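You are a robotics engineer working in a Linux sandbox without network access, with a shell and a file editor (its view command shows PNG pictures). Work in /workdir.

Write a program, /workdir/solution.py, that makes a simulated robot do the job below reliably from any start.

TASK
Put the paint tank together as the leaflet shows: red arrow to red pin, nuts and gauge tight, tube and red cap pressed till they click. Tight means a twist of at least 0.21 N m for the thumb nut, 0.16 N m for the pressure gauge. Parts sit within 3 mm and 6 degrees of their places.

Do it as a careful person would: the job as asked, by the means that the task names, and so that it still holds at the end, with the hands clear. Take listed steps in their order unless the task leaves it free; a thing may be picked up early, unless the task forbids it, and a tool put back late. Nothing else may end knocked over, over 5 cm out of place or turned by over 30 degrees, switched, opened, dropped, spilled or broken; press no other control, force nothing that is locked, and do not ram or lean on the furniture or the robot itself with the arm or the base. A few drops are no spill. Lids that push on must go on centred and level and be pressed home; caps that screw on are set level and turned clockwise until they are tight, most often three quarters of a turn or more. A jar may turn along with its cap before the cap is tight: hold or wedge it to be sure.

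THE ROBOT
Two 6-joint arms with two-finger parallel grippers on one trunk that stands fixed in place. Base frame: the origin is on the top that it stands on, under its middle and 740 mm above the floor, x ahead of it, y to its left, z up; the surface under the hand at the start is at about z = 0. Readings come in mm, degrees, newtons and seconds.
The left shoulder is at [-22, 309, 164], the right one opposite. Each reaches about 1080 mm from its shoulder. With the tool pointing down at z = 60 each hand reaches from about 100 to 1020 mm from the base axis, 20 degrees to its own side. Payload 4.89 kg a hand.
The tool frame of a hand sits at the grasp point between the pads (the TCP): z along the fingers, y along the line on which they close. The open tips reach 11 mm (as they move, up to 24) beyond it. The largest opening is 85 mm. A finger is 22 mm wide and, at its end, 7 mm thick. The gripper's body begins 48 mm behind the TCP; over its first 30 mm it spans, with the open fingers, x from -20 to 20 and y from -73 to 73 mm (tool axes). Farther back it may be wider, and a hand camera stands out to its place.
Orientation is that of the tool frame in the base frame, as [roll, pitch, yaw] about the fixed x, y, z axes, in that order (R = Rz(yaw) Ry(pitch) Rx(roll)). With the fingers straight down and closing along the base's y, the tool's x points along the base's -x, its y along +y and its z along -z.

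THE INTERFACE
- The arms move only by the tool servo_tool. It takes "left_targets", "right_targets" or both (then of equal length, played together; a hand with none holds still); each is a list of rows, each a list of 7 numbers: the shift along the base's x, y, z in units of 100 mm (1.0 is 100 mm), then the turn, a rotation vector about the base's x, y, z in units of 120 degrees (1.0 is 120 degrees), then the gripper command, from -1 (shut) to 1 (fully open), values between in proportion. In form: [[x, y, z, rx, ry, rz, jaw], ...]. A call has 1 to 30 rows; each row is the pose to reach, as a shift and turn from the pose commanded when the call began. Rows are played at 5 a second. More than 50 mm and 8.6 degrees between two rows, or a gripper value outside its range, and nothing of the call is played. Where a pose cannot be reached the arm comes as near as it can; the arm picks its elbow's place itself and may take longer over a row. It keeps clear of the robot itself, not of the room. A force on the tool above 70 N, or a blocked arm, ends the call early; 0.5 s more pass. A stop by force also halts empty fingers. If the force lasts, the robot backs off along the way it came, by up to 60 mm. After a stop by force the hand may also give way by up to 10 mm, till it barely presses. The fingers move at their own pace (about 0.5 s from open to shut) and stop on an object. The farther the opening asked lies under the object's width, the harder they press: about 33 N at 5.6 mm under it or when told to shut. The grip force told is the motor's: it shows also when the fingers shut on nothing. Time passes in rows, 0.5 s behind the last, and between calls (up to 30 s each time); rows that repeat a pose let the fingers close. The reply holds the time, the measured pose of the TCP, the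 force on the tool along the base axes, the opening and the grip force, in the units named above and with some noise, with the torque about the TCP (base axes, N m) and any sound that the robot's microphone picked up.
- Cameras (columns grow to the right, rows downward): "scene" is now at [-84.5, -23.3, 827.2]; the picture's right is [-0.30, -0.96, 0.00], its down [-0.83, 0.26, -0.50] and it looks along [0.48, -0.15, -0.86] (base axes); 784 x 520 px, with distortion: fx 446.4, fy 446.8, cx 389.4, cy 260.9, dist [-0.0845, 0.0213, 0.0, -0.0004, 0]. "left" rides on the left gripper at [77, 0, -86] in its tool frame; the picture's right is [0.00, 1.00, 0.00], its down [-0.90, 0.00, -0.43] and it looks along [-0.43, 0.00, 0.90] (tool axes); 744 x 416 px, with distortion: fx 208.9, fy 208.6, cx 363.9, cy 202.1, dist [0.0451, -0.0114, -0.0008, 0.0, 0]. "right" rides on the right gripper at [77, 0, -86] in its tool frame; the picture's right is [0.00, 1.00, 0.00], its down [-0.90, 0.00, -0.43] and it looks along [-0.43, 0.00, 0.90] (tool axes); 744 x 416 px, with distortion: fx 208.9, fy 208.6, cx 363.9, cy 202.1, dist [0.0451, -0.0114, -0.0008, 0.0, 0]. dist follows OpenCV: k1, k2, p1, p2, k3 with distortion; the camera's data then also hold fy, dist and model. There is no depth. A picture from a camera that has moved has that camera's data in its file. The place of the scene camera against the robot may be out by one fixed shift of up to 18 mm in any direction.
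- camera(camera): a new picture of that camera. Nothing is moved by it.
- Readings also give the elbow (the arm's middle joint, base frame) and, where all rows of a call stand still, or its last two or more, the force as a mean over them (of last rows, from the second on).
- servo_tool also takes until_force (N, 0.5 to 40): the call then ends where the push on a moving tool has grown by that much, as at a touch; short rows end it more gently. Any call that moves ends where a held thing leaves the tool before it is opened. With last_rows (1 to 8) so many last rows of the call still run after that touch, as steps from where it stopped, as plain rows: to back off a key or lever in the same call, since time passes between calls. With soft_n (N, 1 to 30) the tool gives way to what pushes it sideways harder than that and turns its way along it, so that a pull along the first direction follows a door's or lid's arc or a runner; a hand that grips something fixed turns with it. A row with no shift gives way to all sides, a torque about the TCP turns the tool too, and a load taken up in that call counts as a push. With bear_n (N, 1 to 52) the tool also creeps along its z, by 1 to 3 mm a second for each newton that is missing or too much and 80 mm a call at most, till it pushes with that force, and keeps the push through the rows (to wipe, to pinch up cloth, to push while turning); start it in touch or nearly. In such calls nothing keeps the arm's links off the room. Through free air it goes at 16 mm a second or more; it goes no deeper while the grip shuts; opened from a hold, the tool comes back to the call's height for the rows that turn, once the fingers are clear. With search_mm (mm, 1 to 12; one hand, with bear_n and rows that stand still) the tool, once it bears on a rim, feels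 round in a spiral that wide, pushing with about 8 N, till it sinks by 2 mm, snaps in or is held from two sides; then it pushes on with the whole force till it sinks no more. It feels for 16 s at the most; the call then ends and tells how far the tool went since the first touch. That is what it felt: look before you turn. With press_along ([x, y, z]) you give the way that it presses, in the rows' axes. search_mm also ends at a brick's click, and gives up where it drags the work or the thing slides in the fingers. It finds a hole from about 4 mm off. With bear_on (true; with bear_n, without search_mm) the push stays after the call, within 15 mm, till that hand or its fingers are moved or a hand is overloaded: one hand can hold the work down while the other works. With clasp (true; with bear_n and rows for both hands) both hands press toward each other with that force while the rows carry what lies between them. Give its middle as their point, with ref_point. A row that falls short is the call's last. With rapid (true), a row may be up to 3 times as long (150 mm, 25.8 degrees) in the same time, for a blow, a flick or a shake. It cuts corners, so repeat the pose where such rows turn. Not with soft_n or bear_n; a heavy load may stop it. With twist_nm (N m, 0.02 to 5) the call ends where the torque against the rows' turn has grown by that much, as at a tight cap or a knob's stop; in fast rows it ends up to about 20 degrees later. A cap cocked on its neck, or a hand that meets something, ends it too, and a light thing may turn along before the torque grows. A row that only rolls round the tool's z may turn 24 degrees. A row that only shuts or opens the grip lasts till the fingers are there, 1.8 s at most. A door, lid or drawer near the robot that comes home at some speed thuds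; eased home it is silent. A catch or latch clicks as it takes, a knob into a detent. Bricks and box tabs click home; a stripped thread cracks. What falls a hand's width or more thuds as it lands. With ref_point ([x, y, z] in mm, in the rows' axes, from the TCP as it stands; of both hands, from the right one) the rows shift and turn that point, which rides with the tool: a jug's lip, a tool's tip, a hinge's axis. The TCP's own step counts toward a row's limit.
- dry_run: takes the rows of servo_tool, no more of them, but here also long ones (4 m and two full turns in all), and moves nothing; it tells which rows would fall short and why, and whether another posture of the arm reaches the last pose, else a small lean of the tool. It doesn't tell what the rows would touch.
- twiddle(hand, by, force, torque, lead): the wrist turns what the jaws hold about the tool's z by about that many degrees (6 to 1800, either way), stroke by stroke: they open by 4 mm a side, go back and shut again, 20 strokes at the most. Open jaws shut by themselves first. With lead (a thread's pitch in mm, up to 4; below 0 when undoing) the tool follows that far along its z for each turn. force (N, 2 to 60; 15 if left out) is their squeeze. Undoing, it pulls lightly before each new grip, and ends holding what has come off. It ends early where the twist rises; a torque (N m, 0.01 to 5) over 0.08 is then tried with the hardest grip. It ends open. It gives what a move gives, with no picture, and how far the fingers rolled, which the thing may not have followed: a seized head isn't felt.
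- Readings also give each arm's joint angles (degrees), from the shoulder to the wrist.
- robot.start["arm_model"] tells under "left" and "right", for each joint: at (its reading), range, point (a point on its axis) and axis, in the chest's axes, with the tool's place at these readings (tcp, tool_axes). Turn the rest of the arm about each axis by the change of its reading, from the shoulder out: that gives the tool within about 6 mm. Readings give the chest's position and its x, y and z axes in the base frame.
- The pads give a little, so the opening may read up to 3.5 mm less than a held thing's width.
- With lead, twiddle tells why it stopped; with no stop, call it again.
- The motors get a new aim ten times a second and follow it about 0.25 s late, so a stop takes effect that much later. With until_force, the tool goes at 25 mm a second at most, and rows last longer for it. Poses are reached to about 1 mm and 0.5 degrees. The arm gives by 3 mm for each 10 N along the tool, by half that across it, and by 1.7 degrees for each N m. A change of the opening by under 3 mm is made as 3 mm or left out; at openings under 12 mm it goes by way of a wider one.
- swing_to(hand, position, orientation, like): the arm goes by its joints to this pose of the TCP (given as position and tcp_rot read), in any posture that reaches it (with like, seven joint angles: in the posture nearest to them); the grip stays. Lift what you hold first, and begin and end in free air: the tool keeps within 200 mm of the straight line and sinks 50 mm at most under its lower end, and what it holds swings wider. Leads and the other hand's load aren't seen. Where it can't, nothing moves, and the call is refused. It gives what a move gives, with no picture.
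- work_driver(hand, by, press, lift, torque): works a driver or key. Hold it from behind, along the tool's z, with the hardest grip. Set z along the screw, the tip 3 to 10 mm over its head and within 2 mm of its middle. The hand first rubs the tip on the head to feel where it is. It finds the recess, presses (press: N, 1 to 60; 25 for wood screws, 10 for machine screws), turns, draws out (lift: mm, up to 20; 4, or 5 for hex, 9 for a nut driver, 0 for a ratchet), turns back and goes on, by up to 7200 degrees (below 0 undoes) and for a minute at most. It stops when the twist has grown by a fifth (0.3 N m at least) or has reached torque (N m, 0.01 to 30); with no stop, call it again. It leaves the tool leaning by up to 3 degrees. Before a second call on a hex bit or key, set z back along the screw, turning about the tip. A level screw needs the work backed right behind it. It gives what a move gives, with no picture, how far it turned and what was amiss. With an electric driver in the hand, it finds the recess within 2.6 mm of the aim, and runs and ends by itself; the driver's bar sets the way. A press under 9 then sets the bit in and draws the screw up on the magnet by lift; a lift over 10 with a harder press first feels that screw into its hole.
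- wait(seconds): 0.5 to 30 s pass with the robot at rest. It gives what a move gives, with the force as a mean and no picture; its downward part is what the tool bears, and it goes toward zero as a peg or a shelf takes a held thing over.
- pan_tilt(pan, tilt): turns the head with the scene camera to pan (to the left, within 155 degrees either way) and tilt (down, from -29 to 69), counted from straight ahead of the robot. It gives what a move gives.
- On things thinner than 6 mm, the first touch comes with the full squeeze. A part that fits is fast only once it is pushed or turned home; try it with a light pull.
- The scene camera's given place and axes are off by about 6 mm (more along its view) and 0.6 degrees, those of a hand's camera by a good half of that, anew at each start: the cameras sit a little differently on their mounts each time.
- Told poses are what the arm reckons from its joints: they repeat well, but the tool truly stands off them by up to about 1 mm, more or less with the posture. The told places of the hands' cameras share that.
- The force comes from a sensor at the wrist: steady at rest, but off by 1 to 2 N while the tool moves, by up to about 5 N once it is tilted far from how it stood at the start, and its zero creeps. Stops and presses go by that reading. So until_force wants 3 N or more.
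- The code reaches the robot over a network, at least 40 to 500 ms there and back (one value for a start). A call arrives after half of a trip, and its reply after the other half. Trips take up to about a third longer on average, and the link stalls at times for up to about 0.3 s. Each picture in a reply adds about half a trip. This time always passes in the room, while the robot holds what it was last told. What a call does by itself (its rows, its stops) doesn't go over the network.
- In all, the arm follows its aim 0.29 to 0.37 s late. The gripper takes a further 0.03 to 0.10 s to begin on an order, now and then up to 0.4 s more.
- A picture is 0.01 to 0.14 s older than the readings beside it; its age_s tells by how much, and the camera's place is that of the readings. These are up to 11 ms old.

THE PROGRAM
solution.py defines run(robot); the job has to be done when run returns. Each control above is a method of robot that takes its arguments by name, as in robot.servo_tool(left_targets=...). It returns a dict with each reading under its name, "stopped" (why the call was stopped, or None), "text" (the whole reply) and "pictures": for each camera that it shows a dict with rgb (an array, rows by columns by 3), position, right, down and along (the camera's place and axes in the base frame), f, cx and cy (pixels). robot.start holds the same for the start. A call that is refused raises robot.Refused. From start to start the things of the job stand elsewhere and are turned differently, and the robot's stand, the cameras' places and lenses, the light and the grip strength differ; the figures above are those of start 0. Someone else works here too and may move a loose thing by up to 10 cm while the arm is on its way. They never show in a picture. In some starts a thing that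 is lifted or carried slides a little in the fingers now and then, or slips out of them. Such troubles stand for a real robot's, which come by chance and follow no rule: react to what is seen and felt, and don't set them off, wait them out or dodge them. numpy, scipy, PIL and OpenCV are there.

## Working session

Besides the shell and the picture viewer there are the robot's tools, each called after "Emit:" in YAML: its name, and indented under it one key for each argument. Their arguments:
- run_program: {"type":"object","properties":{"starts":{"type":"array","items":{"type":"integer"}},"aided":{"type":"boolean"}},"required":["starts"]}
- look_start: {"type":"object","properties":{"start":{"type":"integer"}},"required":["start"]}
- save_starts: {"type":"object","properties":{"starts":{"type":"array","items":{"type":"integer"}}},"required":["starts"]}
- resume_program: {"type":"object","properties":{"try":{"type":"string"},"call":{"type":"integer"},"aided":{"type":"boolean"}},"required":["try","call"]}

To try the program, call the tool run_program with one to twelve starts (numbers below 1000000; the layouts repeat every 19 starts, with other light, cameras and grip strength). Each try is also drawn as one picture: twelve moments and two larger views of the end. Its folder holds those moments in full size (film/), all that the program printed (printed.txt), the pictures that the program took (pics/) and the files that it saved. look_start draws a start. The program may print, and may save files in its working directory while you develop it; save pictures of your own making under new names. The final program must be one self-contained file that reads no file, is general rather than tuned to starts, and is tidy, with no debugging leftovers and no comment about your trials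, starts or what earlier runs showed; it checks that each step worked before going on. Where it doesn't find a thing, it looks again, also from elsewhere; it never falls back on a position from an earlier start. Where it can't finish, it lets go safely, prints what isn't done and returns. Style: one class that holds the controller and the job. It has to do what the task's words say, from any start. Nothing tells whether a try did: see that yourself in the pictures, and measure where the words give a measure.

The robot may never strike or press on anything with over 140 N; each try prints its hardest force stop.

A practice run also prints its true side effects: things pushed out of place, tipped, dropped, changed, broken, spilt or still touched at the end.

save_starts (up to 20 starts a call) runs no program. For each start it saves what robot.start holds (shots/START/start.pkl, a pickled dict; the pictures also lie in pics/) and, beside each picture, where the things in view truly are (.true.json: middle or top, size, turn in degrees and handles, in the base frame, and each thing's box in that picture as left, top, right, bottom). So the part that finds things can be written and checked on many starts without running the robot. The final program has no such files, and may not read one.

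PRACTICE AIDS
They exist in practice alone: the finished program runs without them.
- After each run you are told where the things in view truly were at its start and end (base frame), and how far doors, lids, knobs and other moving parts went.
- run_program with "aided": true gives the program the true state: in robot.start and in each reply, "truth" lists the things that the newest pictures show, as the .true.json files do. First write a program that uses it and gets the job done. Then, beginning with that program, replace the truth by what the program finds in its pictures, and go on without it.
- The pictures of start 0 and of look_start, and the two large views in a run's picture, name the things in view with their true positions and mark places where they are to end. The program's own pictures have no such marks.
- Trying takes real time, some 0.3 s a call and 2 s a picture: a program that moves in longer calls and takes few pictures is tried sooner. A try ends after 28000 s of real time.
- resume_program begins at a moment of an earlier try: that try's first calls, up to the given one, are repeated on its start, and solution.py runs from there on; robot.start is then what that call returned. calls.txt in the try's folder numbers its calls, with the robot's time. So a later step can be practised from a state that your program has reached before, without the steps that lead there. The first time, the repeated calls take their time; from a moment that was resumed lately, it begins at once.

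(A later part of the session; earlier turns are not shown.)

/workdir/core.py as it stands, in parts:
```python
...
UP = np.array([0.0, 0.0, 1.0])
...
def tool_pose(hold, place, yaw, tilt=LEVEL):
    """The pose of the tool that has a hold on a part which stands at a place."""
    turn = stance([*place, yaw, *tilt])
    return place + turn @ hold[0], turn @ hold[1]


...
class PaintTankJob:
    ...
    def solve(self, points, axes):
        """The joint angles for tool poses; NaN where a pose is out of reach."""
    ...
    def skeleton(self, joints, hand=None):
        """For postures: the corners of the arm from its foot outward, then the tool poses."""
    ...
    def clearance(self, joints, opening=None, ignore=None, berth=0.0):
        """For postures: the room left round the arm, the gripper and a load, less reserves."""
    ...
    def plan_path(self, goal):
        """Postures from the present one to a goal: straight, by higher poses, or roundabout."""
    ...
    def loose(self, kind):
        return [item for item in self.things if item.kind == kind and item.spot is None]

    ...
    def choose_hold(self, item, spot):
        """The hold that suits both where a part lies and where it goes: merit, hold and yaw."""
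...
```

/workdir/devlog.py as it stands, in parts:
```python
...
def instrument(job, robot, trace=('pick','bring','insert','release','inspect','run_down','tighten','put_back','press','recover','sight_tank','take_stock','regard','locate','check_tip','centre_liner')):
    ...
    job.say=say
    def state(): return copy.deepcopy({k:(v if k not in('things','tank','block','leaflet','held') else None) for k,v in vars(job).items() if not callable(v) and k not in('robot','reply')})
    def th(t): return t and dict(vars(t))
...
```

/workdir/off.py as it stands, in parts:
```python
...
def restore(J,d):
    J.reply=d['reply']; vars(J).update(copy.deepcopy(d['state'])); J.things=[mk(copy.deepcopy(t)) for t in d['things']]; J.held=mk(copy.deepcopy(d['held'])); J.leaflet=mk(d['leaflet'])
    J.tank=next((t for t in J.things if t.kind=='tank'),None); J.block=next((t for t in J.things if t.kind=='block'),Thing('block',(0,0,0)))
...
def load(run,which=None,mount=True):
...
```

Emit:
run_program:
  starts: [29,30,31,38]
  aided: true

```text
start 29: the program crashed; ended at 0 s after 0 calls; force stops 0; side effects: none; picture: runs/025_start29/film.png
truly, at the start (base frame, mm): tank liner middle [461.0, -354.0, 51.0], turned 84.0 degrees; rubber gasket middle [235.0, -358.0, 4.0], turned -99.0 degrees; tank cover middle [361.0, 87.0, 20.0], turned 108.0 degrees; thumb nut middle [124.0, -124.0, 8.0], turned 4.0 degrees; thumb nut middle [131.0, 46.0, 8.0], turned 156.0 degrees; thumb nut middle [473.0, -235.0, 8.0], turned 114.0 degrees; thumb nut middle [488.0, -98.0, 8.0], turned 171.0 degrees; pressure gauge middle [447.0, -478.0, 49.0], turned -92.0 degrees; pickup tube middle [517.0, -481.0, 77.0], turned -92.0 degrees; regulator cap middle [185.0, -495.0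, 10.0], turned 64.0 degrees; leaflet middle [642.0, -145.0, 133.0], turned -90.0 degrees; fitting block middle [482.0, -480.0, 20.0], turned -92.0 degrees; paint tank middle [328.0, -145.0, 71.0], turned -90.0 degrees
truly, at the end (base frame, mm): tank liner middle [461.0, -354.0, 51.0], turned 84.0 degrees; rubber gasket middle [235.0, -358.0, 4.0], turned -99.0 degrees; tank cover middle [361.0, 87.0, 20.0], turned 108.0 degrees; thumb nut middle [124.0, -124.0, 8.0], turned 4.0 degrees; thumb nut middle [131.0, 46.0, 8.0], turned 156.0 degrees; thumb nut middle [473.0, -235.0, 8.0], turned 114.0 degrees; thumb nut middle [488.0, -98.0, 8.0], turned 171.0 degrees; pressure gauge middle [447.0, -478.0, 49.0], turned -92.0 degrees; pickup tube middle [517.0, -481.0, 77.0], turned -92.0 degrees; regulator cap middle [185.0, -495.0, 10.0], turned 64.0 degrees; leaflet middle [642.0, -145.0, 133.0], turned -90.0 degrees; fitting block middle [482.0, -480.0, 20.0], turned -92.0 degrees; paint tank middle [328.0, -145.0, 71.0], turned -90.0 degrees
Traceback (most recent call last):
  File "solution.py", line 1386, in run
    J.work()
    ~~~~~~^^
  File "solution.py", line 1367, in work
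    self.attempt_step(attempt)
    ~~~~~~~~~~~~~~~~~^^^^^^^^^
  File "solution.py", line 1357, in attempt_step
    self.survey(stray)
    ~~~~~~~~~~~^^^^^^^
  File "solution.py", line 975, in survey
    self.overview()
    ~~~~~~~~~~~~~^^
  File "solution.py", line 959, in overview
    views = [self.view(*named) for named in self.robot.start["pictures"].items()]
             ~~~~~~~~~^^^^^^^^
  File "/workdir/devlog.py", line 17, in view
    pickle.dump(dict(camera=camera,picture=p,reply=r,state=state(),who=who,things=[th(t) for t in job.things],held=th(job.held),leaflet=th(job.leaflet),truth=last.get('truth'),call=calls[0]),open('views/%03d.pkl'%n[0],'wb')); v.n=n[0]
    ~~~~~~~~~~~^^^^^^^^^^^^^^^^^^^^^^^^^^^^^^^^^^^^^^^^^^^^^^^^^^^^^^^^^^^^^^^^^^^^^^^^^^^^^^^^^^^^^^^^^^^^^^^^^^^^^^^^^^^^^^^^^^^^^^^^^^^^^^^^^^^^^^^^^^^^^^^^^^^^^^^^^^^^^^^^^^^^^^^^^^^^^^^^^^^^^^^^^^^^^^^^^^^^^^^^^^^^^^^^^
_pickle.PicklingError: Can't pickle <class '<run_path>.Step'>: import of module '<run_path>' failed

start 30: the program crashed; ended at 0 s after 0 calls; force stops 0; side effects: none; picture: runs/025_start30/film.png
truly, at the start (base frame, mm): tank liner middle [436.0, -618.0, 51.0], turned -89.0 degrees; rubber gasket middle [202.0, -688.0, 4.0], turned 64.0 degrees; tank cover middle [428.0, -230.0, 20.0], turned -92.0 degrees; thumb nut middle [492.0, -483.0, 8.0], turned 133.0 degrees; thumb nut middle [195.0, -339.0, 8.0], turned -154.0 degrees; thumb nut middle [82.0, -255.0, 8.0], turned 176.0 degrees; thumb nut middle [302.0, -311.0, 8.0], turned -106.0 degrees; pressure gauge middle [505.0, -765.0, 49.0], turned -62.0 degrees; pickup tube middle [567.0, -733.0, 77.0], turned -62.0 degrees; regulator cap middle [331.0, -751.0, 10.0], turned -88.0 degrees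; mangled spike middle [438.0, 160.0, 46.0], turned -90.0 degrees; leaflet middle [645.0, -445.0, 133.0], turned -90.0 degrees; paint tank middle [328.0, -445.0, 71.0], turned -90.0 degrees; red scrap tray middle [378.0, -15.0, 14.0], turned -90.0 degrees; leaflet middle [642.0, 300.0, 133.0], turned -90.0 degrees; mangled spike middle [258.0, 160.0, 46.0], turned -90.0 degrees
truly, at the end (base frame, mm): tank liner middle [436.0, -618.0, 51.0], turned -89.0 degrees; rubber gasket middle [202.0, -688.0, 4.0], turned 64.0 degrees; tank cover middle [428.0, -230.0, 20.0], turned -92.0 degrees; thumb nut middle [492.0, -483.0, 8.0], turned 133.0 degrees; thumb nut middle [195.0, -339.0, 8.0], turned -154.0 degrees; thumb nut middle [82.0, -255.0, 8.0], turned 176.0 degrees; thumb nut middle [302.0, -311.0, 8.0], turned -106.0 degrees; pressure gauge middle [505.0, -765.0, 49.0], turned -62.0 degrees; pickup tube middle [567.0, -733.0, 77.0], turned -62.0 degrees; regulator cap middle [331.0, -751.0, 10.0], turned -88.0 degrees; mangled spike middle [438.0, 160.0, 46.0], turned -90.0 degrees; leaflet middle [645.0, -445.0, 133.0], turned -90.0 degrees; paint tank middle [328.0, -445.0, 71.0], turned -90.0 degrees; red scrap tray middle [378.0, -15.0, 14.0], turned -90.0 degrees; leaflet middle [642.0, 300.0, 133.0], turned -90.0 degrees; mangled spike middle [258.0, 160.0, 46.0], turned -90.0 degrees
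Traceback (most recent call last):
  File "solution.py", line 1386, in run
    J.work()
    ~~~~~~^^
  File "solution.py", line 1367, in work
    self.attempt_step(attempt)
    ~~~~~~~~~~~~~~~~~^^^^^^^^^
  File "solution.py", line 1357, in attempt_step
    self.survey(stray)
    ~~~~~~~~~~~^^^^^^^
  File "solution.py", line 975, in survey
    self.overview()
    ~~~~~~~~~~~~~^^
  File "solution.py", line 959, in overview
    views = [self.view(*named) for named in self.robot.start["pictures"].items()]
             ~~~~~~~~~^^^^^^^^
  File "/workdir/devlog.py", line 17, in view
    pickle.dump(dict(camera=camera,picture=p,reply=r,state=state(),who=who,things=[th(t) for t in job.things],held=th(job.held),leaflet=th(job.leaflet),truth=last.get('truth'),call=calls[0]),open('views/%03d.pkl'%n[0],'wb')); v.n=n[0]
    ~~~~~~~~~~~^^^^^^^^^^^^^^^^^^^^^^^^^^^^^^^^^^^^^^^^^^^^^^^^^^^^^^^^^^^^^^^^^^^^^^^^^^^^^^^^^^^^^^^^^^^^^^^^^^^^^^^^^^^^^^^^^^^^^^^^^^^^^^^^^^^^^^^^^^^^^^^^^^^^^^^^^^^^^^^^^^^^^^^^^^^^^^^^^^^^^^^^^^^^^^^^^^^^^^^^^^^^^^^^^
_pickle.PicklingError: Can't pickle <class '<run_path>.Step'>: import of module '<run_path>' failed

start 31: the program crashed; ended at 0 s after 0 calls; force stops 0; side effects: none; picture: runs/025_start31/film.png
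truly, at the start (base frame, mm): tank liner middle [460.0, -331.0, 51.0], turned -83.0 degrees; rubber gasket middle [234.0, -373.0, 4.0], turned -101.0 degrees; tank cover middle [433.0, 75.0, 20.0], turned -90.0 degrees; thumb nut middle [164.0, 125.0, 8.0], turned 110.0 degrees; thumb nut middle [202.0, 7.0, 8.0], turned 120.0 degrees; thumb nut middle [261.0, 112.0, 8.0], turned -38.0 degrees; thumb nut middle [309.0, 123.0, 8.0], turned 91.0 degrees; pressure gauge middle [459.0, -492.0, 49.0], turned -77.0 degrees; pickup tube middle [527.0, -476.0, 77.0], turned -77.0 degrees; regulator cap middle [323.0, -508.0, 10.0], turned 142.0 degrees; fitting block middle [493.0, -484.0, 20.0], turned -77.0 degrees; leaflet middle [649.0, -119.0, 133.0], turned -90.0 degrees; paint tank middle [328.0, -145.0, 71.0], turned -90.0 degrees; red scrap tray middle [378.0, 285.0, 14.0], turned -90.0 degrees
truly, at the end (base frame, mm): tank liner middle [460.0, -331.0, 51.0], turned -83.0 degrees; rubber gasket middle [234.0, -373.0, 4.0], turned -101.0 degrees; tank cover middle [433.0, 75.0, 20.0], turned -90.0 degrees; thumb nut middle [164.0, 125.0, 8.0], turned 110.0 degrees; thumb nut middle [202.0, 7.0, 8.0], turned 120.0 degrees; thumb nut middle [261.0, 112.0, 8.0], turned -38.0 degrees; thumb nut middle [309.0, 123.0, 8.0], turned 91.0 degrees; pressure gauge middle [459.0, -492.0, 49.0], turned -77.0 degrees; pickup tube middle [527.0, -476.0, 77.0], turned -77.0 degrees; regulator cap middle [323.0, -508.0, 10.0], turned 142.0 degrees; fitting block middle [493.0, -484.0, 20.0], turned -77.0 degrees; leaflet middle [649.0, -119.0, 133.0], turned -90.0 degrees; paint tank middle [328.0, -145.0, 71.0], turned -90.0 degrees; red scrap tray middle [378.0, 285.0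, 14.0], turned -90.0 degrees
Traceback (most recent call last):
  File "solution.py", line 1386, in run
    J.work()
    ~~~~~~^^
  File "solution.py", line 1367, in work
    self.attempt_step(attempt)
    ~~~~~~~~~~~~~~~~~^^^^^^^^^
  File "solution.py", line 1357, in attempt_step
    self.survey(stray)
    ~~~~~~~~~~~^^^^^^^
  File "solution.py", line 975, in survey
    self.overview()
    ~~~~~~~~~~~~~^^
  File "solution.py", line 959, in overview
    views = [self.view(*named) for named in self.robot.start["pictures"].items()]
             ~~~~~~~~~^^^^^^^^
  File "/workdir/devlog.py", line 17, in view
    pickle.dump(dict(camera=camera,picture=p,reply=r,state=state(),who=who,things=[th(t) for t in job.things],held=th(job.held),leaflet=th(job.leaflet),truth=last.get('truth'),call=calls[0]),open('views/%03d.pkl'%n[0],'wb')); v.n=n[0]
    ~~~~~~~~~~~^^^^^^^^^^^^^^^^^^^^^^^^^^^^^^^^^^^^^^^^^^^^^^^^^^^^^^^^^^^^^^^^^^^^^^^^^^^^^^^^^^^^^^^^^^^^^^^^^^^^^^^^^^^^^^^^^^^^^^^^^^^^^^^^^^^^^^^^^^^^^^^^^^^^^^^^^^^^^^^^^^^^^^^^^^^^^^^^^^^^^^^^^^^^^^^^^^^^^^^^^^^^^^^^^
_pickle.PicklingError: Can't pickle <class '<run_path>.Step'>: import of module '<run_path>' failed

start 38: the program crashed; ended at 0 s after 0 calls; force stops 0; side effects: none; picture: runs/025_start38/film.png
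truly, at the start (base frame, mm): tank liner middle [452.0, -336.0, 51.0], turned -94.0 degrees; rubber gasket middle [298.0, -346.0, 4.0], turned -95.0 degrees; tank cover middle [416.0, 100.0, 20.0], turned 95.0 degrees; thumb nut middle [118.0, -73.0, 8.0], turned -32.0 degrees; thumb nut middle [221.0, 14.0, 8.0], turned 167.0 degrees; thumb nut middle [281.0, 128.0, 8.0], turned -12.0 degrees; thumb nut middle [281.0, -5.0, 8.0], turned -165.0 degrees; pressure gauge middle [476.0, -448.0, 49.0], turned -113.0 degrees; pickup tube middle [541.0, -475.0, 77.0], turned -113.0 degrees; regulator cap middle [241.0, -479.0, 10.0], turned -131.0 degrees; fitting block middle [508.0, -461.0, 20.0], turned -113.0 degrees; paint tank middle [328.0, -145.0, 71.0], turned -90.0 degrees; leaflet middle [645.0, -176.0, 133.0], turned -89.0 degrees; red scrap tray middle [378.0, 285.0, 14.0], turned -90.0 degrees
truly, at the end (base frame, mm): tank liner middle [452.0, -336.0, 51.0], turned -94.0 degrees; rubber gasket middle [298.0, -346.0, 4.0], turned -95.0 degrees; tank cover middle [416.0, 100.0, 20.0], turned 95.0 degrees; thumb nut middle [118.0, -73.0, 8.0], turned -32.0 degrees; thumb nut middle [221.0, 14.0, 8.0], turned 167.0 degrees; thumb nut middle [281.0, 128.0, 8.0], turned -12.0 degrees; thumb nut middle [281.0, -5.0, 8.0], turned -165.0 degrees; pressure gauge middle [476.0, -448.0, 49.0], turned -113.0 degrees; pickup tube middle [541.0, -475.0, 77.0], turned -113.0 degrees; regulator cap middle [241.0, -479.0, 10.0], turned -131.0 degrees; fitting block middle [508.0, -461.0, 20.0], turned -113.0 degrees; paint tank middle [328.0, -145.0, 71.0], turned -90.0 degrees; leaflet middle [645.0, -176.0, 133.0], turned -89.0 degrees; red scrap tray middle [378.0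, 285.0, 14.0], turned -90.0 degrees
Traceback (most recent call last):
  File "solution.py", line 1386, in run
    J.work()
    ~~~~~~^^
  File "solution.py", line 1367, in work
    self.attempt_step(attempt)
    ~~~~~~~~~~~~~~~~~^^^^^^^^^
  File "solution.py", line 1357, in attempt_step
    self.survey(stray)
    ~~~~~~~~~~~^^^^^^^
  File "solution.py", line 975, in survey
    self.overview()
    ~~~~~~~~~~~~~^^
  File "solution.py", line 959, in overview
    views = [self.view(*named) for named in self.robot.start["pictures"].items()]
             ~~~~~~~~~^^^^^^^^
  File "/workdir/devlog.py", line 17, in view
    pickle.dump(dict(camera=camera,picture=p,reply=r,state=state(),who=who,things=[th(t) for t in job.things],held=th(job.held),leaflet=th(job.leaflet),truth=last.get('truth'),call=calls[0]),open('views/%03d.pkl'%n[0],'wb')); v.n=n[0]
    ~~~~~~~~~~~^^^^^^^^^^^^^^^^^^^^^^^^^^^^^^^^^^^^^^^^^^^^^^^^^^^^^^^^^^^^^^^^^^^^^^^^^^^^^^^^^^^^^^^^^^^^^^^^^^^^^^^^^^^^^^^^^^^^^^^^^^^^^^^^^^^^^^^^^^^^^^^^^^^^^^^^^^^^^^^^^^^^^^^^^^^^^^^^^^^^^^^^^^^^^^^^^^^^^^^^^^^^^^^^^
_pickle.PicklingError: Can't pickle <class '<run_path>.Step'>: import of module '<run_path>' failed
```

```bash
cd /workdir; python - <<'E'
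s=open('devlog.py').read()
s=s.replace("{k:(v if k not in('things','tank','block','leaflet','held') else None)","{k:([tuple(x) for x in v] if k=='steps' else v if k not in('things','tank','block','leaflet','held') else None)")
open('devlog.py','w').write(s)
E
cat > smoke.py <<'E'
# offline smoke test of the dev build: runs until the first robot call
import runpy,pickle,os,tempfile
from types import SimpleNamespace as NS
class Stop(BaseException): pass
def no(**k): raise Stop
d=pickle.load(open('/workdir/shots/0/start.pkl','rb')); os.chdir(tempfile.mkdtemp())
try: runpy.run_path('/workdir/solution.py')['run'](NS(start=d,Refused=KeyError,servo_tool=no,wait=no,pan_tilt=no,camera=no))
except Stop: print('smoke ok')
E
python smoke.py; rm -rf runs/025_*
```

```text
smoke ok
```

Emit:
run_program:
  starts: [29,30,31,38]
  aided: true

```text
start 29: the program ran to its end; ended at 1462 s after 414 calls; force stops 0; side effects: none; picture: runs/026_start29/film.png
truly, at the start (base frame, mm): tank liner middle [461.0, -354.0, 51.0], turned 84.0 degrees; rubber gasket middle [235.0, -358.0, 4.0], turned -99.0 degrees; tank cover middle [361.0, 87.0, 20.0], turned 108.0 degrees; thumb nut middle [124.0, -124.0, 8.0], turned 4.0 degrees; thumb nut middle [131.0, 46.0, 8.0], turned 156.0 degrees; thumb nut middle [473.0, -235.0, 8.0], turned 114.0 degrees; thumb nut middle [488.0, -98.0, 8.0], turned 171.0 degrees; pressure gauge middle [447.0, -478.0, 49.0], turned -92.0 degrees; pickup tube middle [517.0, -481.0, 77.0], turned -92.0 degrees; regulator cap middle [185.0, -495.0, 10.0], turned 64.0 degrees; leaflet middle [642.0, -145.0, 133.0], turned -90.0 degrees; fitting block middle [482.0, -480.0, 20.0], turned -92.0 degrees; paint tank middle [328.0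, -145.0, 71.0], turned -90.0 degrees
truly, at the end (base frame, mm): tank liner middle [328.0, -146.0, 63.0], turned -174.0 degrees; tank cover middle [328.0, -146.0, 140.0], turned -91.0 degrees; thumb nut middle [272.0, -89.0, 134.0], turned -75.0 degrees; thumb nut middle [384.0, -90.0, 134.0], turned 119.0 degrees; thumb nut middle [271.0, -201.0, 134.0], turned 61.0 degrees; thumb nut middle [383.0, -202.0, 134.0], turned -36.0 degrees; pressure gauge middle [327.0, -193.0, 157.0], turned -136.0 degrees; pickup tube middle [328.0, -146.0, 97.0], turned -74.0 degrees; regulator cap middle [328.0, -99.0, 158.0], turned 75.0 degrees; mangled spike middle [438.0, 460.0, 46.0], turned -90.0 degrees; mangled spike middle [258.0, 460.0, 46.0], turned -90.0 degrees; short shutter middle [348.0, 600.0, 67.0], turned -90.0 degrees; paint tank middle [327.0, -145.0, 71.0], turned -90.0 degrees
setback: the nut is not where it was

start 30: the program ran to its end; ended at 1695 s after 630 calls; force stops 1, the hardest at 85 N; side effects: none; picture: runs/026_start30/film.png
truly, at the start (base frame, mm): tank liner middle [436.0, -618.0, 51.0], turned -89.0 degrees; rubber gasket middle [202.0, -688.0, 4.0], turned 64.0 degrees; tank cover middle [428.0, -230.0, 20.0], turned -92.0 degrees; thumb nut middle [492.0, -483.0, 8.0], turned 133.0 degrees; thumb nut middle [195.0, -339.0, 8.0], turned -154.0 degrees; thumb nut middle [82.0, -255.0, 8.0], turned 176.0 degrees; thumb nut middle [302.0, -311.0, 8.0], turned -106.0 degrees; pressure gauge middle [505.0, -765.0, 49.0], turned -62.0 degrees; pickup tube middle [567.0, -733.0, 77.0], turned -62.0 degrees; regulator cap middle [331.0, -751.0, 10.0], turned -88.0 degrees; mangled spike middle [438.0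, 160.0, 46.0], turned -90.0 degrees; leaflet middle [645.0, -445.0, 133.0], turned -90.0 degrees; paint tank middle [328.0, -445.0, 71.0], turned -90.0 degrees; red scrap tray middle [378.0, -15.0, 14.0], turned -90.0 degrees; leaflet middle [642.0, 300.0, 133.0], turned -90.0 degrees; mangled spike middle [258.0, 160.0, 46.0], turned -90.0 degrees
truly, at the end (base frame, mm): tank liner middle [309.0, -494.0, 63.0], turned -94.0 degrees; tank cover middle [312.0, -495.0, 140.0], turned -108.0 degrees; thumb nut middle [240.0, -530.0, 134.0], turned 130.0 degrees; thumb nut middle [274.0, -424.0, 134.0], turned 96.0 degrees; thumb nut middle [381.0, -458.0, 134.0], turned 48.0 degrees; thumb nut middle [346.0, -564.0, 134.0], turned -116.0 degrees; pressure gauge middle [297.0, -539.0, 157.0], turned -89.0 degrees; pickup tube middle [312.0, -495.0, 97.0], turned -101.0 degrees; regulator cap middle [326.0, -450.0, 158.0], turned -92.0 degrees; short shutter middle [348.0, 300.0, 67.0], turned -90.0 degrees
setback: the cover has left the fingers
setback: the arm was stopped: stopped in row 18 (right hand): the force on the tool passed its limit at 85 N (the readings are from after the stop); the commanded pose is now the measured one
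setback: the arm fell short of its pose
setback: the arm fell short of its pose
setback: the arm was stopped: stopped in row 12 (right hand): the arm was blocked (upper arm on something outside); the commanded pose is now the measured one
setback: the nut is not to be seen in its seat

start 31: the program ran to its end; ended at 1298 s after 408 calls; force stops 0; side effects: none; picture: runs/026_start31/film.png
truly, at the start (base frame, mm): tank liner middle [460.0, -331.0, 51.0], turned -83.0 degrees; rubber gasket middle [234.0, -373.0, 4.0], turned -101.0 degrees; tank cover middle [433.0, 75.0, 20.0], turned -90.0 degrees; thumb nut middle [164.0, 125.0, 8.0], turned 110.0 degrees; thumb nut middle [202.0, 7.0, 8.0], turned 120.0 degrees; thumb nut middle [261.0, 112.0, 8.0], turned -38.0 degrees; thumb nut middle [309.0, 123.0, 8.0], turned 91.0 degrees; pressure gauge middle [459.0, -492.0, 49.0], turned -77.0 degrees; pickup tube middle [527.0, -476.0, 77.0], turned -77.0 degrees; regulator cap middle [323.0, -508.0, 10.0], turned 142.0 degrees; fitting block middle [493.0, -484.0, 20.0], turned -77.0 degrees; leaflet middle [649.0, -119.0, 133.0], turned -90.0 degrees; paint tank middle [328.0, -145.0, 71.0], turned -90.0 degrees; red scrap tray middle [378.0, 285.0, 14.0], turned -90.0 degrees
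truly, at the end (base frame, mm): tank liner middle [326.0, -147.0, 63.0], turned -8.0 degrees; rubber gasket middle [326.0, -147.0, 116.0], turned -47.0 degrees; tank cover middle [326.0, -146.0, 140.0], turned -91.0 degrees; thumb nut middle [271.0, -89.0, 134.0], turned 53.0 degrees; thumb nut middle [381.0, -203.0, 134.0], turned 76.0 degrees; thumb nut middle [383.0, -92.0, 134.0], turned -91.0 degrees; thumb nut middle [269.0, -201.0, 134.0], turned 50.0 degrees; pressure gauge middle [325.0, -193.0, 157.0], turned -134.0 degrees; pickup tube middle [326.0, -146.0, 97.0], turned -69.0 degrees; regulator cap middle [327.0, -99.0, 158.0], turned 128.0 degrees; mangled spike middle [438.0, 460.0, 46.0], turned -90.0 degrees; mangled spike middle [258.0, 460.0, 46.0], turned -90.0 degrees; short shutter middle [348.0, 600.0, 67.0], turned -90.0 degrees; paint tank middle [326.0, -146.0, 71.0], turned -91.0 degrees

start 38: the program ran to its end; ended at 1340 s after 377 calls; force stops 0; side effects: none; picture: runs/026_start38/film.png
truly, at the start (base frame, mm): tank liner middle [452.0, -336.0, 51.0], turned -94.0 degrees; rubber gasket middle [298.0, -346.0, 4.0], turned -95.0 degrees; tank cover middle [416.0, 100.0, 20.0], turned 95.0 degrees; thumb nut middle [118.0, -73.0, 8.0], turned -32.0 degrees; thumb nut middle [221.0, 14.0, 8.0], turned 167.0 degrees; thumb nut middle [281.0, 128.0, 8.0], turned -12.0 degrees; thumb nut middle [281.0, -5.0, 8.0], turned -165.0 degrees; pressure gauge middle [476.0, -448.0, 49.0], turned -113.0 degrees; pickup tube middle [541.0, -475.0, 77.0], turned -113.0 degrees; regulator cap middle [241.0, -479.0, 10.0], turned -131.0 degrees; fitting block middle [508.0, -461.0, 20.0], turned -113.0 degrees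; paint tank middle [328.0, -145.0, 71.0], turned -90.0 degrees; leaflet middle [645.0, -176.0, 133.0], turned -89.0 degrees; red scrap tray middle [378.0, 285.0, 14.0], turned -90.0 degrees
truly, at the end (base frame, mm): tank liner middle [327.0, -146.0, 63.0], turned -11.0 degrees; rubber gasket middle [327.0, -145.0, 116.0], turned -137.0 degrees; tank cover middle [327.0, -145.0, 140.0], turned -90.0 degrees; thumb nut middle [383.0, -201.0, 134.0], turned -45.0 degrees; thumb nut middle [383.0, -90.0, 134.0], turned 150.0 degrees; thumb nut middle [271.0, -201.0, 134.0], turned -83.0 degrees; thumb nut middle [271.0, -90.0, 134.0], turned -120.0 degrees; pressure gauge middle [327.0, -192.0, 157.0], turned -143.0 degrees; pickup tube middle [327.0, -145.0, 97.0], turned 60.0 degrees; regulator cap middle [327.0, -98.0, 158.0], turned -125.0 degrees; mangled spike middle [438.0, 460.0, 46.0], turned -90.0 degrees; mangled spike middle [258.0, 460.0, 46.0], turned -90.0 degrees; short shutter middle [348.0, 600.0, 67.0], turned -90.0 degrees; paint tank middle [327.0, -145.0, 71.0], turned -90.0 degrees
```

```bash
cd /workdir; python brief.py 026_start30 026_start29 | cut -c1-260; grep -n -B12 -A6 "limit at 85" runs/026_start30/log.txt | head -40 | cut -c1-230
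```

```text
== 026_start30

liner c28 lean-0 w4.4 foot32.2 z11.9 off [0.6 1.6] CENTRE z12.4 off [1.8 0.4]
gasket c65 R(9.5 -0.3 1.7) lean-30 w10.8 foot120.5 z112. off [ 0. -0.]
cover c91 lean-0 w24.0 !!(the cover has left the fingers)
cover c133 lean-1 w24.0. foot121.1 z119.6 off [ 0. -0.1]
nut c160 lean-10 w27.6 R(-0.0 -0.0 1.8). foot135.1 z131.6 off [-0.5 -0.3] tw900 tw900
nut c192 <limit at 85 c194> !!(the arm was stopped: stopped in row 18 (righ <arm leant c215> <arm leant c216> <arm leant c218>
nut c223 lean-20 w27.6 R(-0.0 -0.0 3.6). foot136.2 z130.7 off [0. 0.6] tw900 tw900
nut c258 lean5 w27.6. foot133.4 z131.2 off [-0.7 -0.1] tw900 <arm leant c288>
nut c290 lean-30 w27.6 R(-0.0 -0.0 2.9). foot136.5 z130. off [0. 0.6] tw900 tw900
  tighten z123.9 off [-0. 0.6] tw377T z122.8 off [-0. 0.8]
  tighten z125.5 off [-0.9 -0.1] tw351T z124. off [-0.8 -0.1]
  tighten z124.6 off [0. 0.4] tw351T z123.6 off [0. 0.4]
  tighten <arm leant c360> !!(the arm fell short of its pose) !!(the arm fell short of its pose) <arm leant c361>
  tighten <arm leant c391> !!(the arm fell short of its pose) !!(the arm fell short of its pose) <arm leant c392> <arm leant c393> <arm leant c394> <arm leant c395>
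  tighten <arm leant c422> !!(the arm was stopped: stopped in row 12 (righ !!(the arm was stopped: stopped in row 12 (righ
  tighten <arm leant c453> <arm leant c454> [no cover] <arm leant c456> <arm leant c457> [no cover] <arm leant c459> <arm leant c460> [no cover] !!(the nut is not to be seen in its seat) !!(the nut is not to be seen in its seat) <arm leant c462> <arm leant c46
  tighten <arm leant c491> <arm leant c492> z123.9 off [-0.1 -0.6] <arm leant c494> <arm leant c495> <arm leant c496> z121.8 off [-0.1 0.7]
gauge c501 lean-0 w41.6. foot141.5 z141.2 off [ 0.2 -0.2] tw900 tw161T z137.1 off [ 0. -0.2]
tube c534 lean-0 w18.0 R(0.0 0.0 -3.3) tip None R(-0.0 -0.0 -1.4).. R(0.0 0.0 1.5)... foot32.2 z25. off [-0.1 -0.1]. <heard: snap c593>
cap c594 lean0 w27.2. foot148.2 z148. off [0.2 0.2]. <heard: snap c627> BACK
== 026_start29

liner c28 lean-0 w3.9 foot31.4 z11.3 off [0.4 0.2]
gasket c55 lean-5 w10.1 foot119.3 z112.2 off [ 0.1 -0.8]
cover c81 lean-1 w24.1. foot120.7 z119.2 off [-0.2 -0.2]
nut c109 lean-10 w28.0. foot133.3 z132. off [0.1 0.2] tw900 tw900
nut c139 [no nut] !!(the nut is not where it was)
nut c172 lean0 w26.3. foot133.2 z131. off [0.1 1.5] tw900 tw900
nut c202 lean-0 w28.0 R(0.0 0.0 1.6). foot135. z132.3 off [0. 0.8] tw900 tw900
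nut c235 lean-15 w27.2. foot133.4 z130.5 off [-0. 1.] tw900 tw900
  tighten z124.7 off [-0. 1.1] tw376T z123.4 off [-0. 1.1]
  tighten z126.7 off [0. 0.5] tw356T z125.3 off [0. 0.8]
  tighten z125. off [0. 1.5] tw351T z123.8 off [0. 1.4]
  tighten z125.8 off [0. 0.4] tw376T z125.2 off [-0. 0.3]
gauge c314 lean-25 w41.7 R(-0.0 0.0 2.2). foot143.4 z141.6 off [0.1 0.1] tw900 tw171T z137.3 off [0.1 0.1]
tube c347 R(0.1 -1.3 -0.0) lean25 w17.9 tip None foot32.1 z24.3 off [-0. -0.]. <heard: snap c381>
cap c382 lean-40 w28.0 R(-0.0 0.0 -1.3) R(0.0 0.0 -5.7) foot146.6 z146.6 off [ 0. -0.]. <heard: snap c411> BACK
110-   regard [ 274.2 -501.6  165.6] -> [ 0.   0.  -0.2  0.   0.   0. ]
111-      call 178 servo_tool 296.7 [275.9, -503.4, 168.5] F [-0.2, 0.0, 0.5] w 27.6 ['stopped in row 4 (right hand): TOUCH']
112-      call 180 servo_tool 303.6 [275.1, -503.4, 161.7] F [-1.2, 0.2, 0.2] w 27.6 ['the right tool went since the first touch: [-0.1, 0.0, 0.0]', 'stopped in row 5 (right hand): it sank and bears again, or is held from two side
113-   foot [ 272.7 -501.2  135.1 -132.    -0.1   -0.3] [-1.2  0.2  0.2]
114-run_down ['nut'] call 182 t 306
115-inspect ['nut', 29.5, 44] call 183 t 307
116-      view 45 call 186 ['screw', 'inspect'] [('b nut', [272.0, -501.0], 133.0, 165.0, 0), (' tank', [328.0, -445.0], 0.0, -90.0, 0)]
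117-   locate cover True [ 330.1 -445.5  120. ] 180.2
118-   inspect [ 273.9 -501.8  131.6  180.2    0.     0. ] off [-0.5 -0.3]
119-      call 189 twiddle 375.3 [271.8, -500.8, 159.3] F [0.1, 0.1, -0.3] w 40.8 ['fingers rolled: 900.0', 'strokes: 7']
120-      call 190 twiddle 440.2 [271.4, -500.5, 155.9] F [-0.1, -0.2, -0.2] w 40.8 ['fingers rolled: 900.0', 'strokes: 7']
121-pick ['nut', (79.0, 225.0)] call 192 t 444
122:      call 194 servo_tool 450.3 [306.4, -313.9, 121.8] F [0.9, -0.8, -0.4] w 47.6 ['stopped in row 18 (right hand): the force on the tool passed its limit at 85 N (the readings are from after the stop)']
123:   !! pick Setback('the arm was stopped: stopped in row 18 (right hand): the force on the tool passed its limit at 85 N (the readings are from after the stop); the commanded pose is now the measured one')
124-recover [0.0] call 194 t 450
125-      view 46 call 200 ['tour', 'look_from'] [(' tank', [289.0, -441.0], 0.0, -124.0, 0)]
126-      view 47 call 203 ['tour', 'look_from'] [(' tank', [289.0, -441.0], 0.0, -124.0, 0)]
127-      view 48 call 206 ['tour', 'look_from'] [(' tank', [289.0, -441.0], 0.0, -124.0, 0)]
128-      view 49 call 209 ['tour', 'look_from'] [(' tank', [289.0, -441.0], 0.0, -124.0, 0)]
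129-      view 50 call 214 ['tour', 'look_from'] [(' tank', [289.0, -441.0], 0.0, -124.0, 0)]
```

View /workdir/runs/026_start30/film.png

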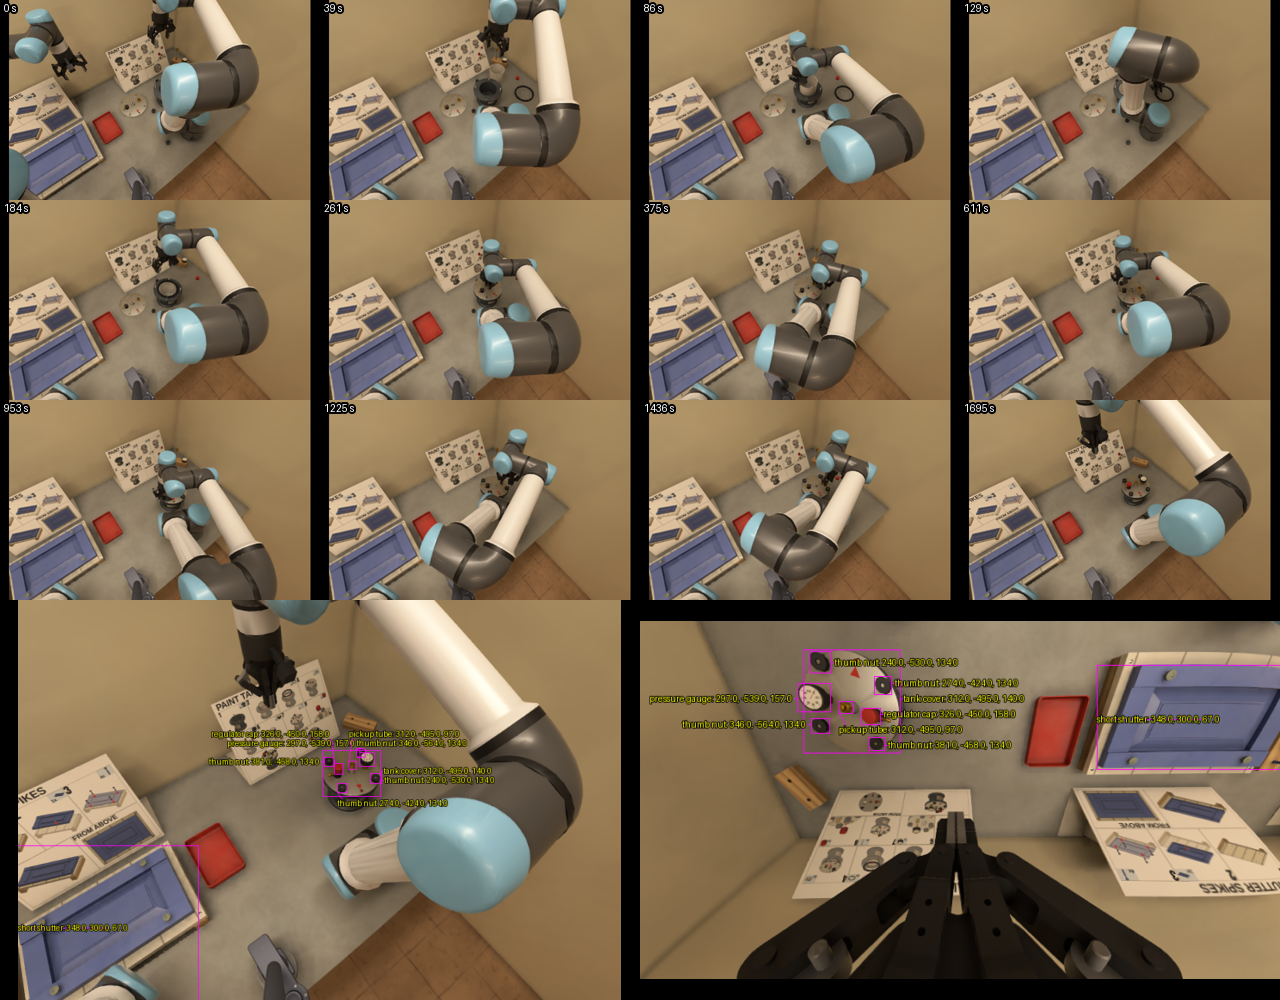

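```bash
cd /workdir; sed -n 190,196p runs/026_start30/calls.txt | cut -c1-200; ls runs/026_start30/ runs/026_start30/film | head -30; cat > /tmp/t.py <<'E'
from off import *
np.set_printoptions(precision=1,suppress=True,linewidth=200)
J,V=load('runs/026_start30',[45]); v=V[0]; restore(J,v.d)
J.opening=44; J.reply['right_grip_width']=44.
print([(t.kind,t.place.round()) for t in J.things])
spot=(79.,225.)
item=max(J.loose('nut'),key=lambda i:J.choose_hold(i,spot)[0]); m,hold,yaw=J.choose_hold(item,spot)
p,R=tool_pose(hold,item.place,yaw); way=-R[:,2] if hold[2] else UP
print(item.place,m,hold[2],p,'\n',R,'\n',way)
path=J.plan_path(J.solve((p+48*way)[None],R[None])[0]); c,P,F=J.skeleton(path)
room=J.clearance(path)
for i in range(0,len(path),len(path)//24): print(i,P[i],'x',F[i][:,0].round(2),'z',F[i][:,2].round(2),room[i].round(1),path[i])
E
python /tmp/t.py
```

```text
190 440.2 s twiddle
191 441.8 s servo_tool
192 443.5 s servo_tool
193 445.3 s servo_tool
194 450.3 s servo_tool
195 451.2 s servo_tool
196 452.1 s servo_tool
runs/026_start30/:
calls.txt
film
film.png
log.txt
pics
printed.txt
solution.py
views

runs/026_start30/film:
00_0s.png
01_39s.png
02_86s.png
03_129s.png
04_184s.png
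05_261s.png
06_375s.png
07_611s.png
08_953s.png
09_1225s.png
10_1436s.png
11_1695s.png
[('tank', array([ 330., -446.,    0.])), ('liner', array([ 330., -446.,   12.])), ('gasket', array([ 330., -446.,  112.])), ('tube', array([ 568., -734.,    4.])), ('gauge', array([ 505., -766.,   30.])), ('nut', array([ 195., -339.,    0.])), ('nut', array([ 303., -311.,    0.])), ('nut', array([  83., -255.,    0.])), ('cap', array([ 332., -752.,    0.])), ('block', array([ 536., -750.,    0.])), ('cover', array([ 330., -446.,  120.])), ('nut', array([ 274., -502.,  133.]))]
[ 303.  -311.2    0. ] 5.601766846926499 False [ 302.1 -309.9   27.4] 
 [[-0.6  0.8  0. ]
 [ 0.8  0.6 -0.1]
 [-0.1  0.  -1. ]] 
 [0. 0. 1.]
0 [ 274.2 -501.6  211.4] x [-0.6  0.8 -0. ] z [ 0. -0. -1.] -19.4 [-56.6 -46.1 136.9  90.9  90.    0. ]
8 [ 274.8 -502.6  232.2] x [-0.6  0.8 -0. ] z [ 0. -0. -1.] -18.0 [-56.6 -45.8 133.8  88.1  90.    0. ]
16 [ 274.9 -502.7  253. ] x [-0.6  0.8 -0. ] z [ 0. -0. -1.] -16.6 [-56.6 -45.6 130.7  85.2  90.    0. ]
24 [ 274.5 -502.   273.7] x [-0.6  0.8 -0. ] z [ 0. -0. -1.] -15.3 [-56.6 -45.3 127.6  82.4  90.    0. ]
32 [ 277.9 -498.6  276.7] x [-0.6  0.8 -0. ] z [ 0. -0. -1.] -16.1 [-55.  -44.9 127.1  82.4  90.1   1.5]
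40 [ 285.1 -492.   267.2] x [-0.6  0.8 -0. ] z [-0. -0. -1.] -16.1 [-51.8 -44.1 128.3  84.6  90.3   4.6]
48 [ 292.  -484.5  257.6] x [-0.6  0.8 -0. ] z [-0. -0. -1.] -12.4 [-48.6 -43.3 129.6  86.8  90.6   7.7]
56 [ 298.4 -476.1  247.9] x [-0.6  0.8 -0. ] z [-0. -0. -1.] -5.7 [-45.5 -42.6 130.9  89.   90.8  10.8]
64 [ 304.2 -467.   238.2] x [-0.6  0.8 -0. ] z [-0. -0. -1.] 3.5 [-42.3 -41.8 132.1  91.2  91.   13.9]
72 [ 309.4 -457.   228.4] x [-0.6  0.8 -0. ] z [-0. -0. -1.] 14.6 [-39.1 -41.  133.4  93.4  91.3  17. ]
80 [ 313.9 -446.3  218.6] x [-0.6  0.8 -0. ] z [ 0. -0. -1.] 26.8 [-35.9 -40.3 134.6  95.6  91.5  20.1]
88 [ 317.6 -435.   208.7] x [-0.6  0.8 -0. ] z [ 0. -0. -1.] 27.2 [-32.7 -39.5 135.9  97.8  91.7  23.1]
96 [ 320.5 -423.2  198.9] x [-0.6  0.8 -0. ] z [ 0. -0. -1.] 15.3 [-29.5 -38.7 137.2 100.   92.   26.2]
104 [ 322.4 -410.9  189.1] x [-0.6  0.8 -0. ] z [ 0.  -0.1 -1. ] 7.0 [-26.3 -38.  138.4 102.2  92.2  29.3]
112 [ 323.3 -398.2  179.3] x [-0.6  0.8 -0.1] z [ 0.  -0.1 -1. ] 7.3 [-23.2 -37.2 139.7 104.4  92.4  32.4]
120 [ 323.2 -385.2  169.6] x [-0.6  0.8 -0.1] z [ 0.  -0.1 -1. ] 4.2 [-20.  -36.4 141.  106.6  92.7  35.5]
128 [ 322.1 -372.   159.9] x [-0.6  0.8 -0.1] z [ 0.  -0.1 -1. ] 4.1 [-16.8 -35.7 142.2 108.8  92.9  38.6]
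136 [ 319.9 -358.7  150.3] x [-0.6  0.8 -0.1] z [ 0.  -0.1 -1. ] 1.6 [-13.6 -34.9 143.5 111.   93.1  41.7]
144 [ 316.7 -345.5  140.8] x [-0.6  0.8 -0.1] z [ 0.  -0.1 -1. ] -7.1 [-10.4 -34.1 144.7 113.1  93.4  44.7]
152 [ 312.3 -332.3  131.5] x [-0.6  0.8 -0.1] z [ 0.  -0.1 -1. ] 0.3 [ -7.2 -33.4 146.  115.3  93.6  47.8]
160 [ 306.9 -319.4  122.3] x [-0.6  0.8 -0.1] z [ 0.1 -0.1 -1. ] 13.1 [ -4.1 -32.6 147.3 117.5  93.8  50.9]
168 [ 302.2 -309.9  113.9] x [-0.6  0.8 -0.1] z [ 0.1 -0.1 -1. ] 19.7 [ -1.7 -31.8 148.4 119.6  94.   53.2]
176 [ 303.1 -310.   101.8] x [-0.6  0.8 -0.1] z [ 0.1 -0.1 -1. ] 17.3 [ -1.7 -30.1 149.8 122.7  94.   53.2]
184 [ 303.1 -310.    89.9] x [-0.6  0.8 -0.1] z [ 0.1 -0.1 -1. ] 15.5 [ -1.7 -28.4 151.2 125.7  94.   53.2]
192 [ 302.4 -309.9   78.3] x [-0.6  0.8 -0.1] z [ 0.1 -0.1 -1. ] 15.0 [ -1.7 -26.7 152.6 128.8  94.   53.2]
```

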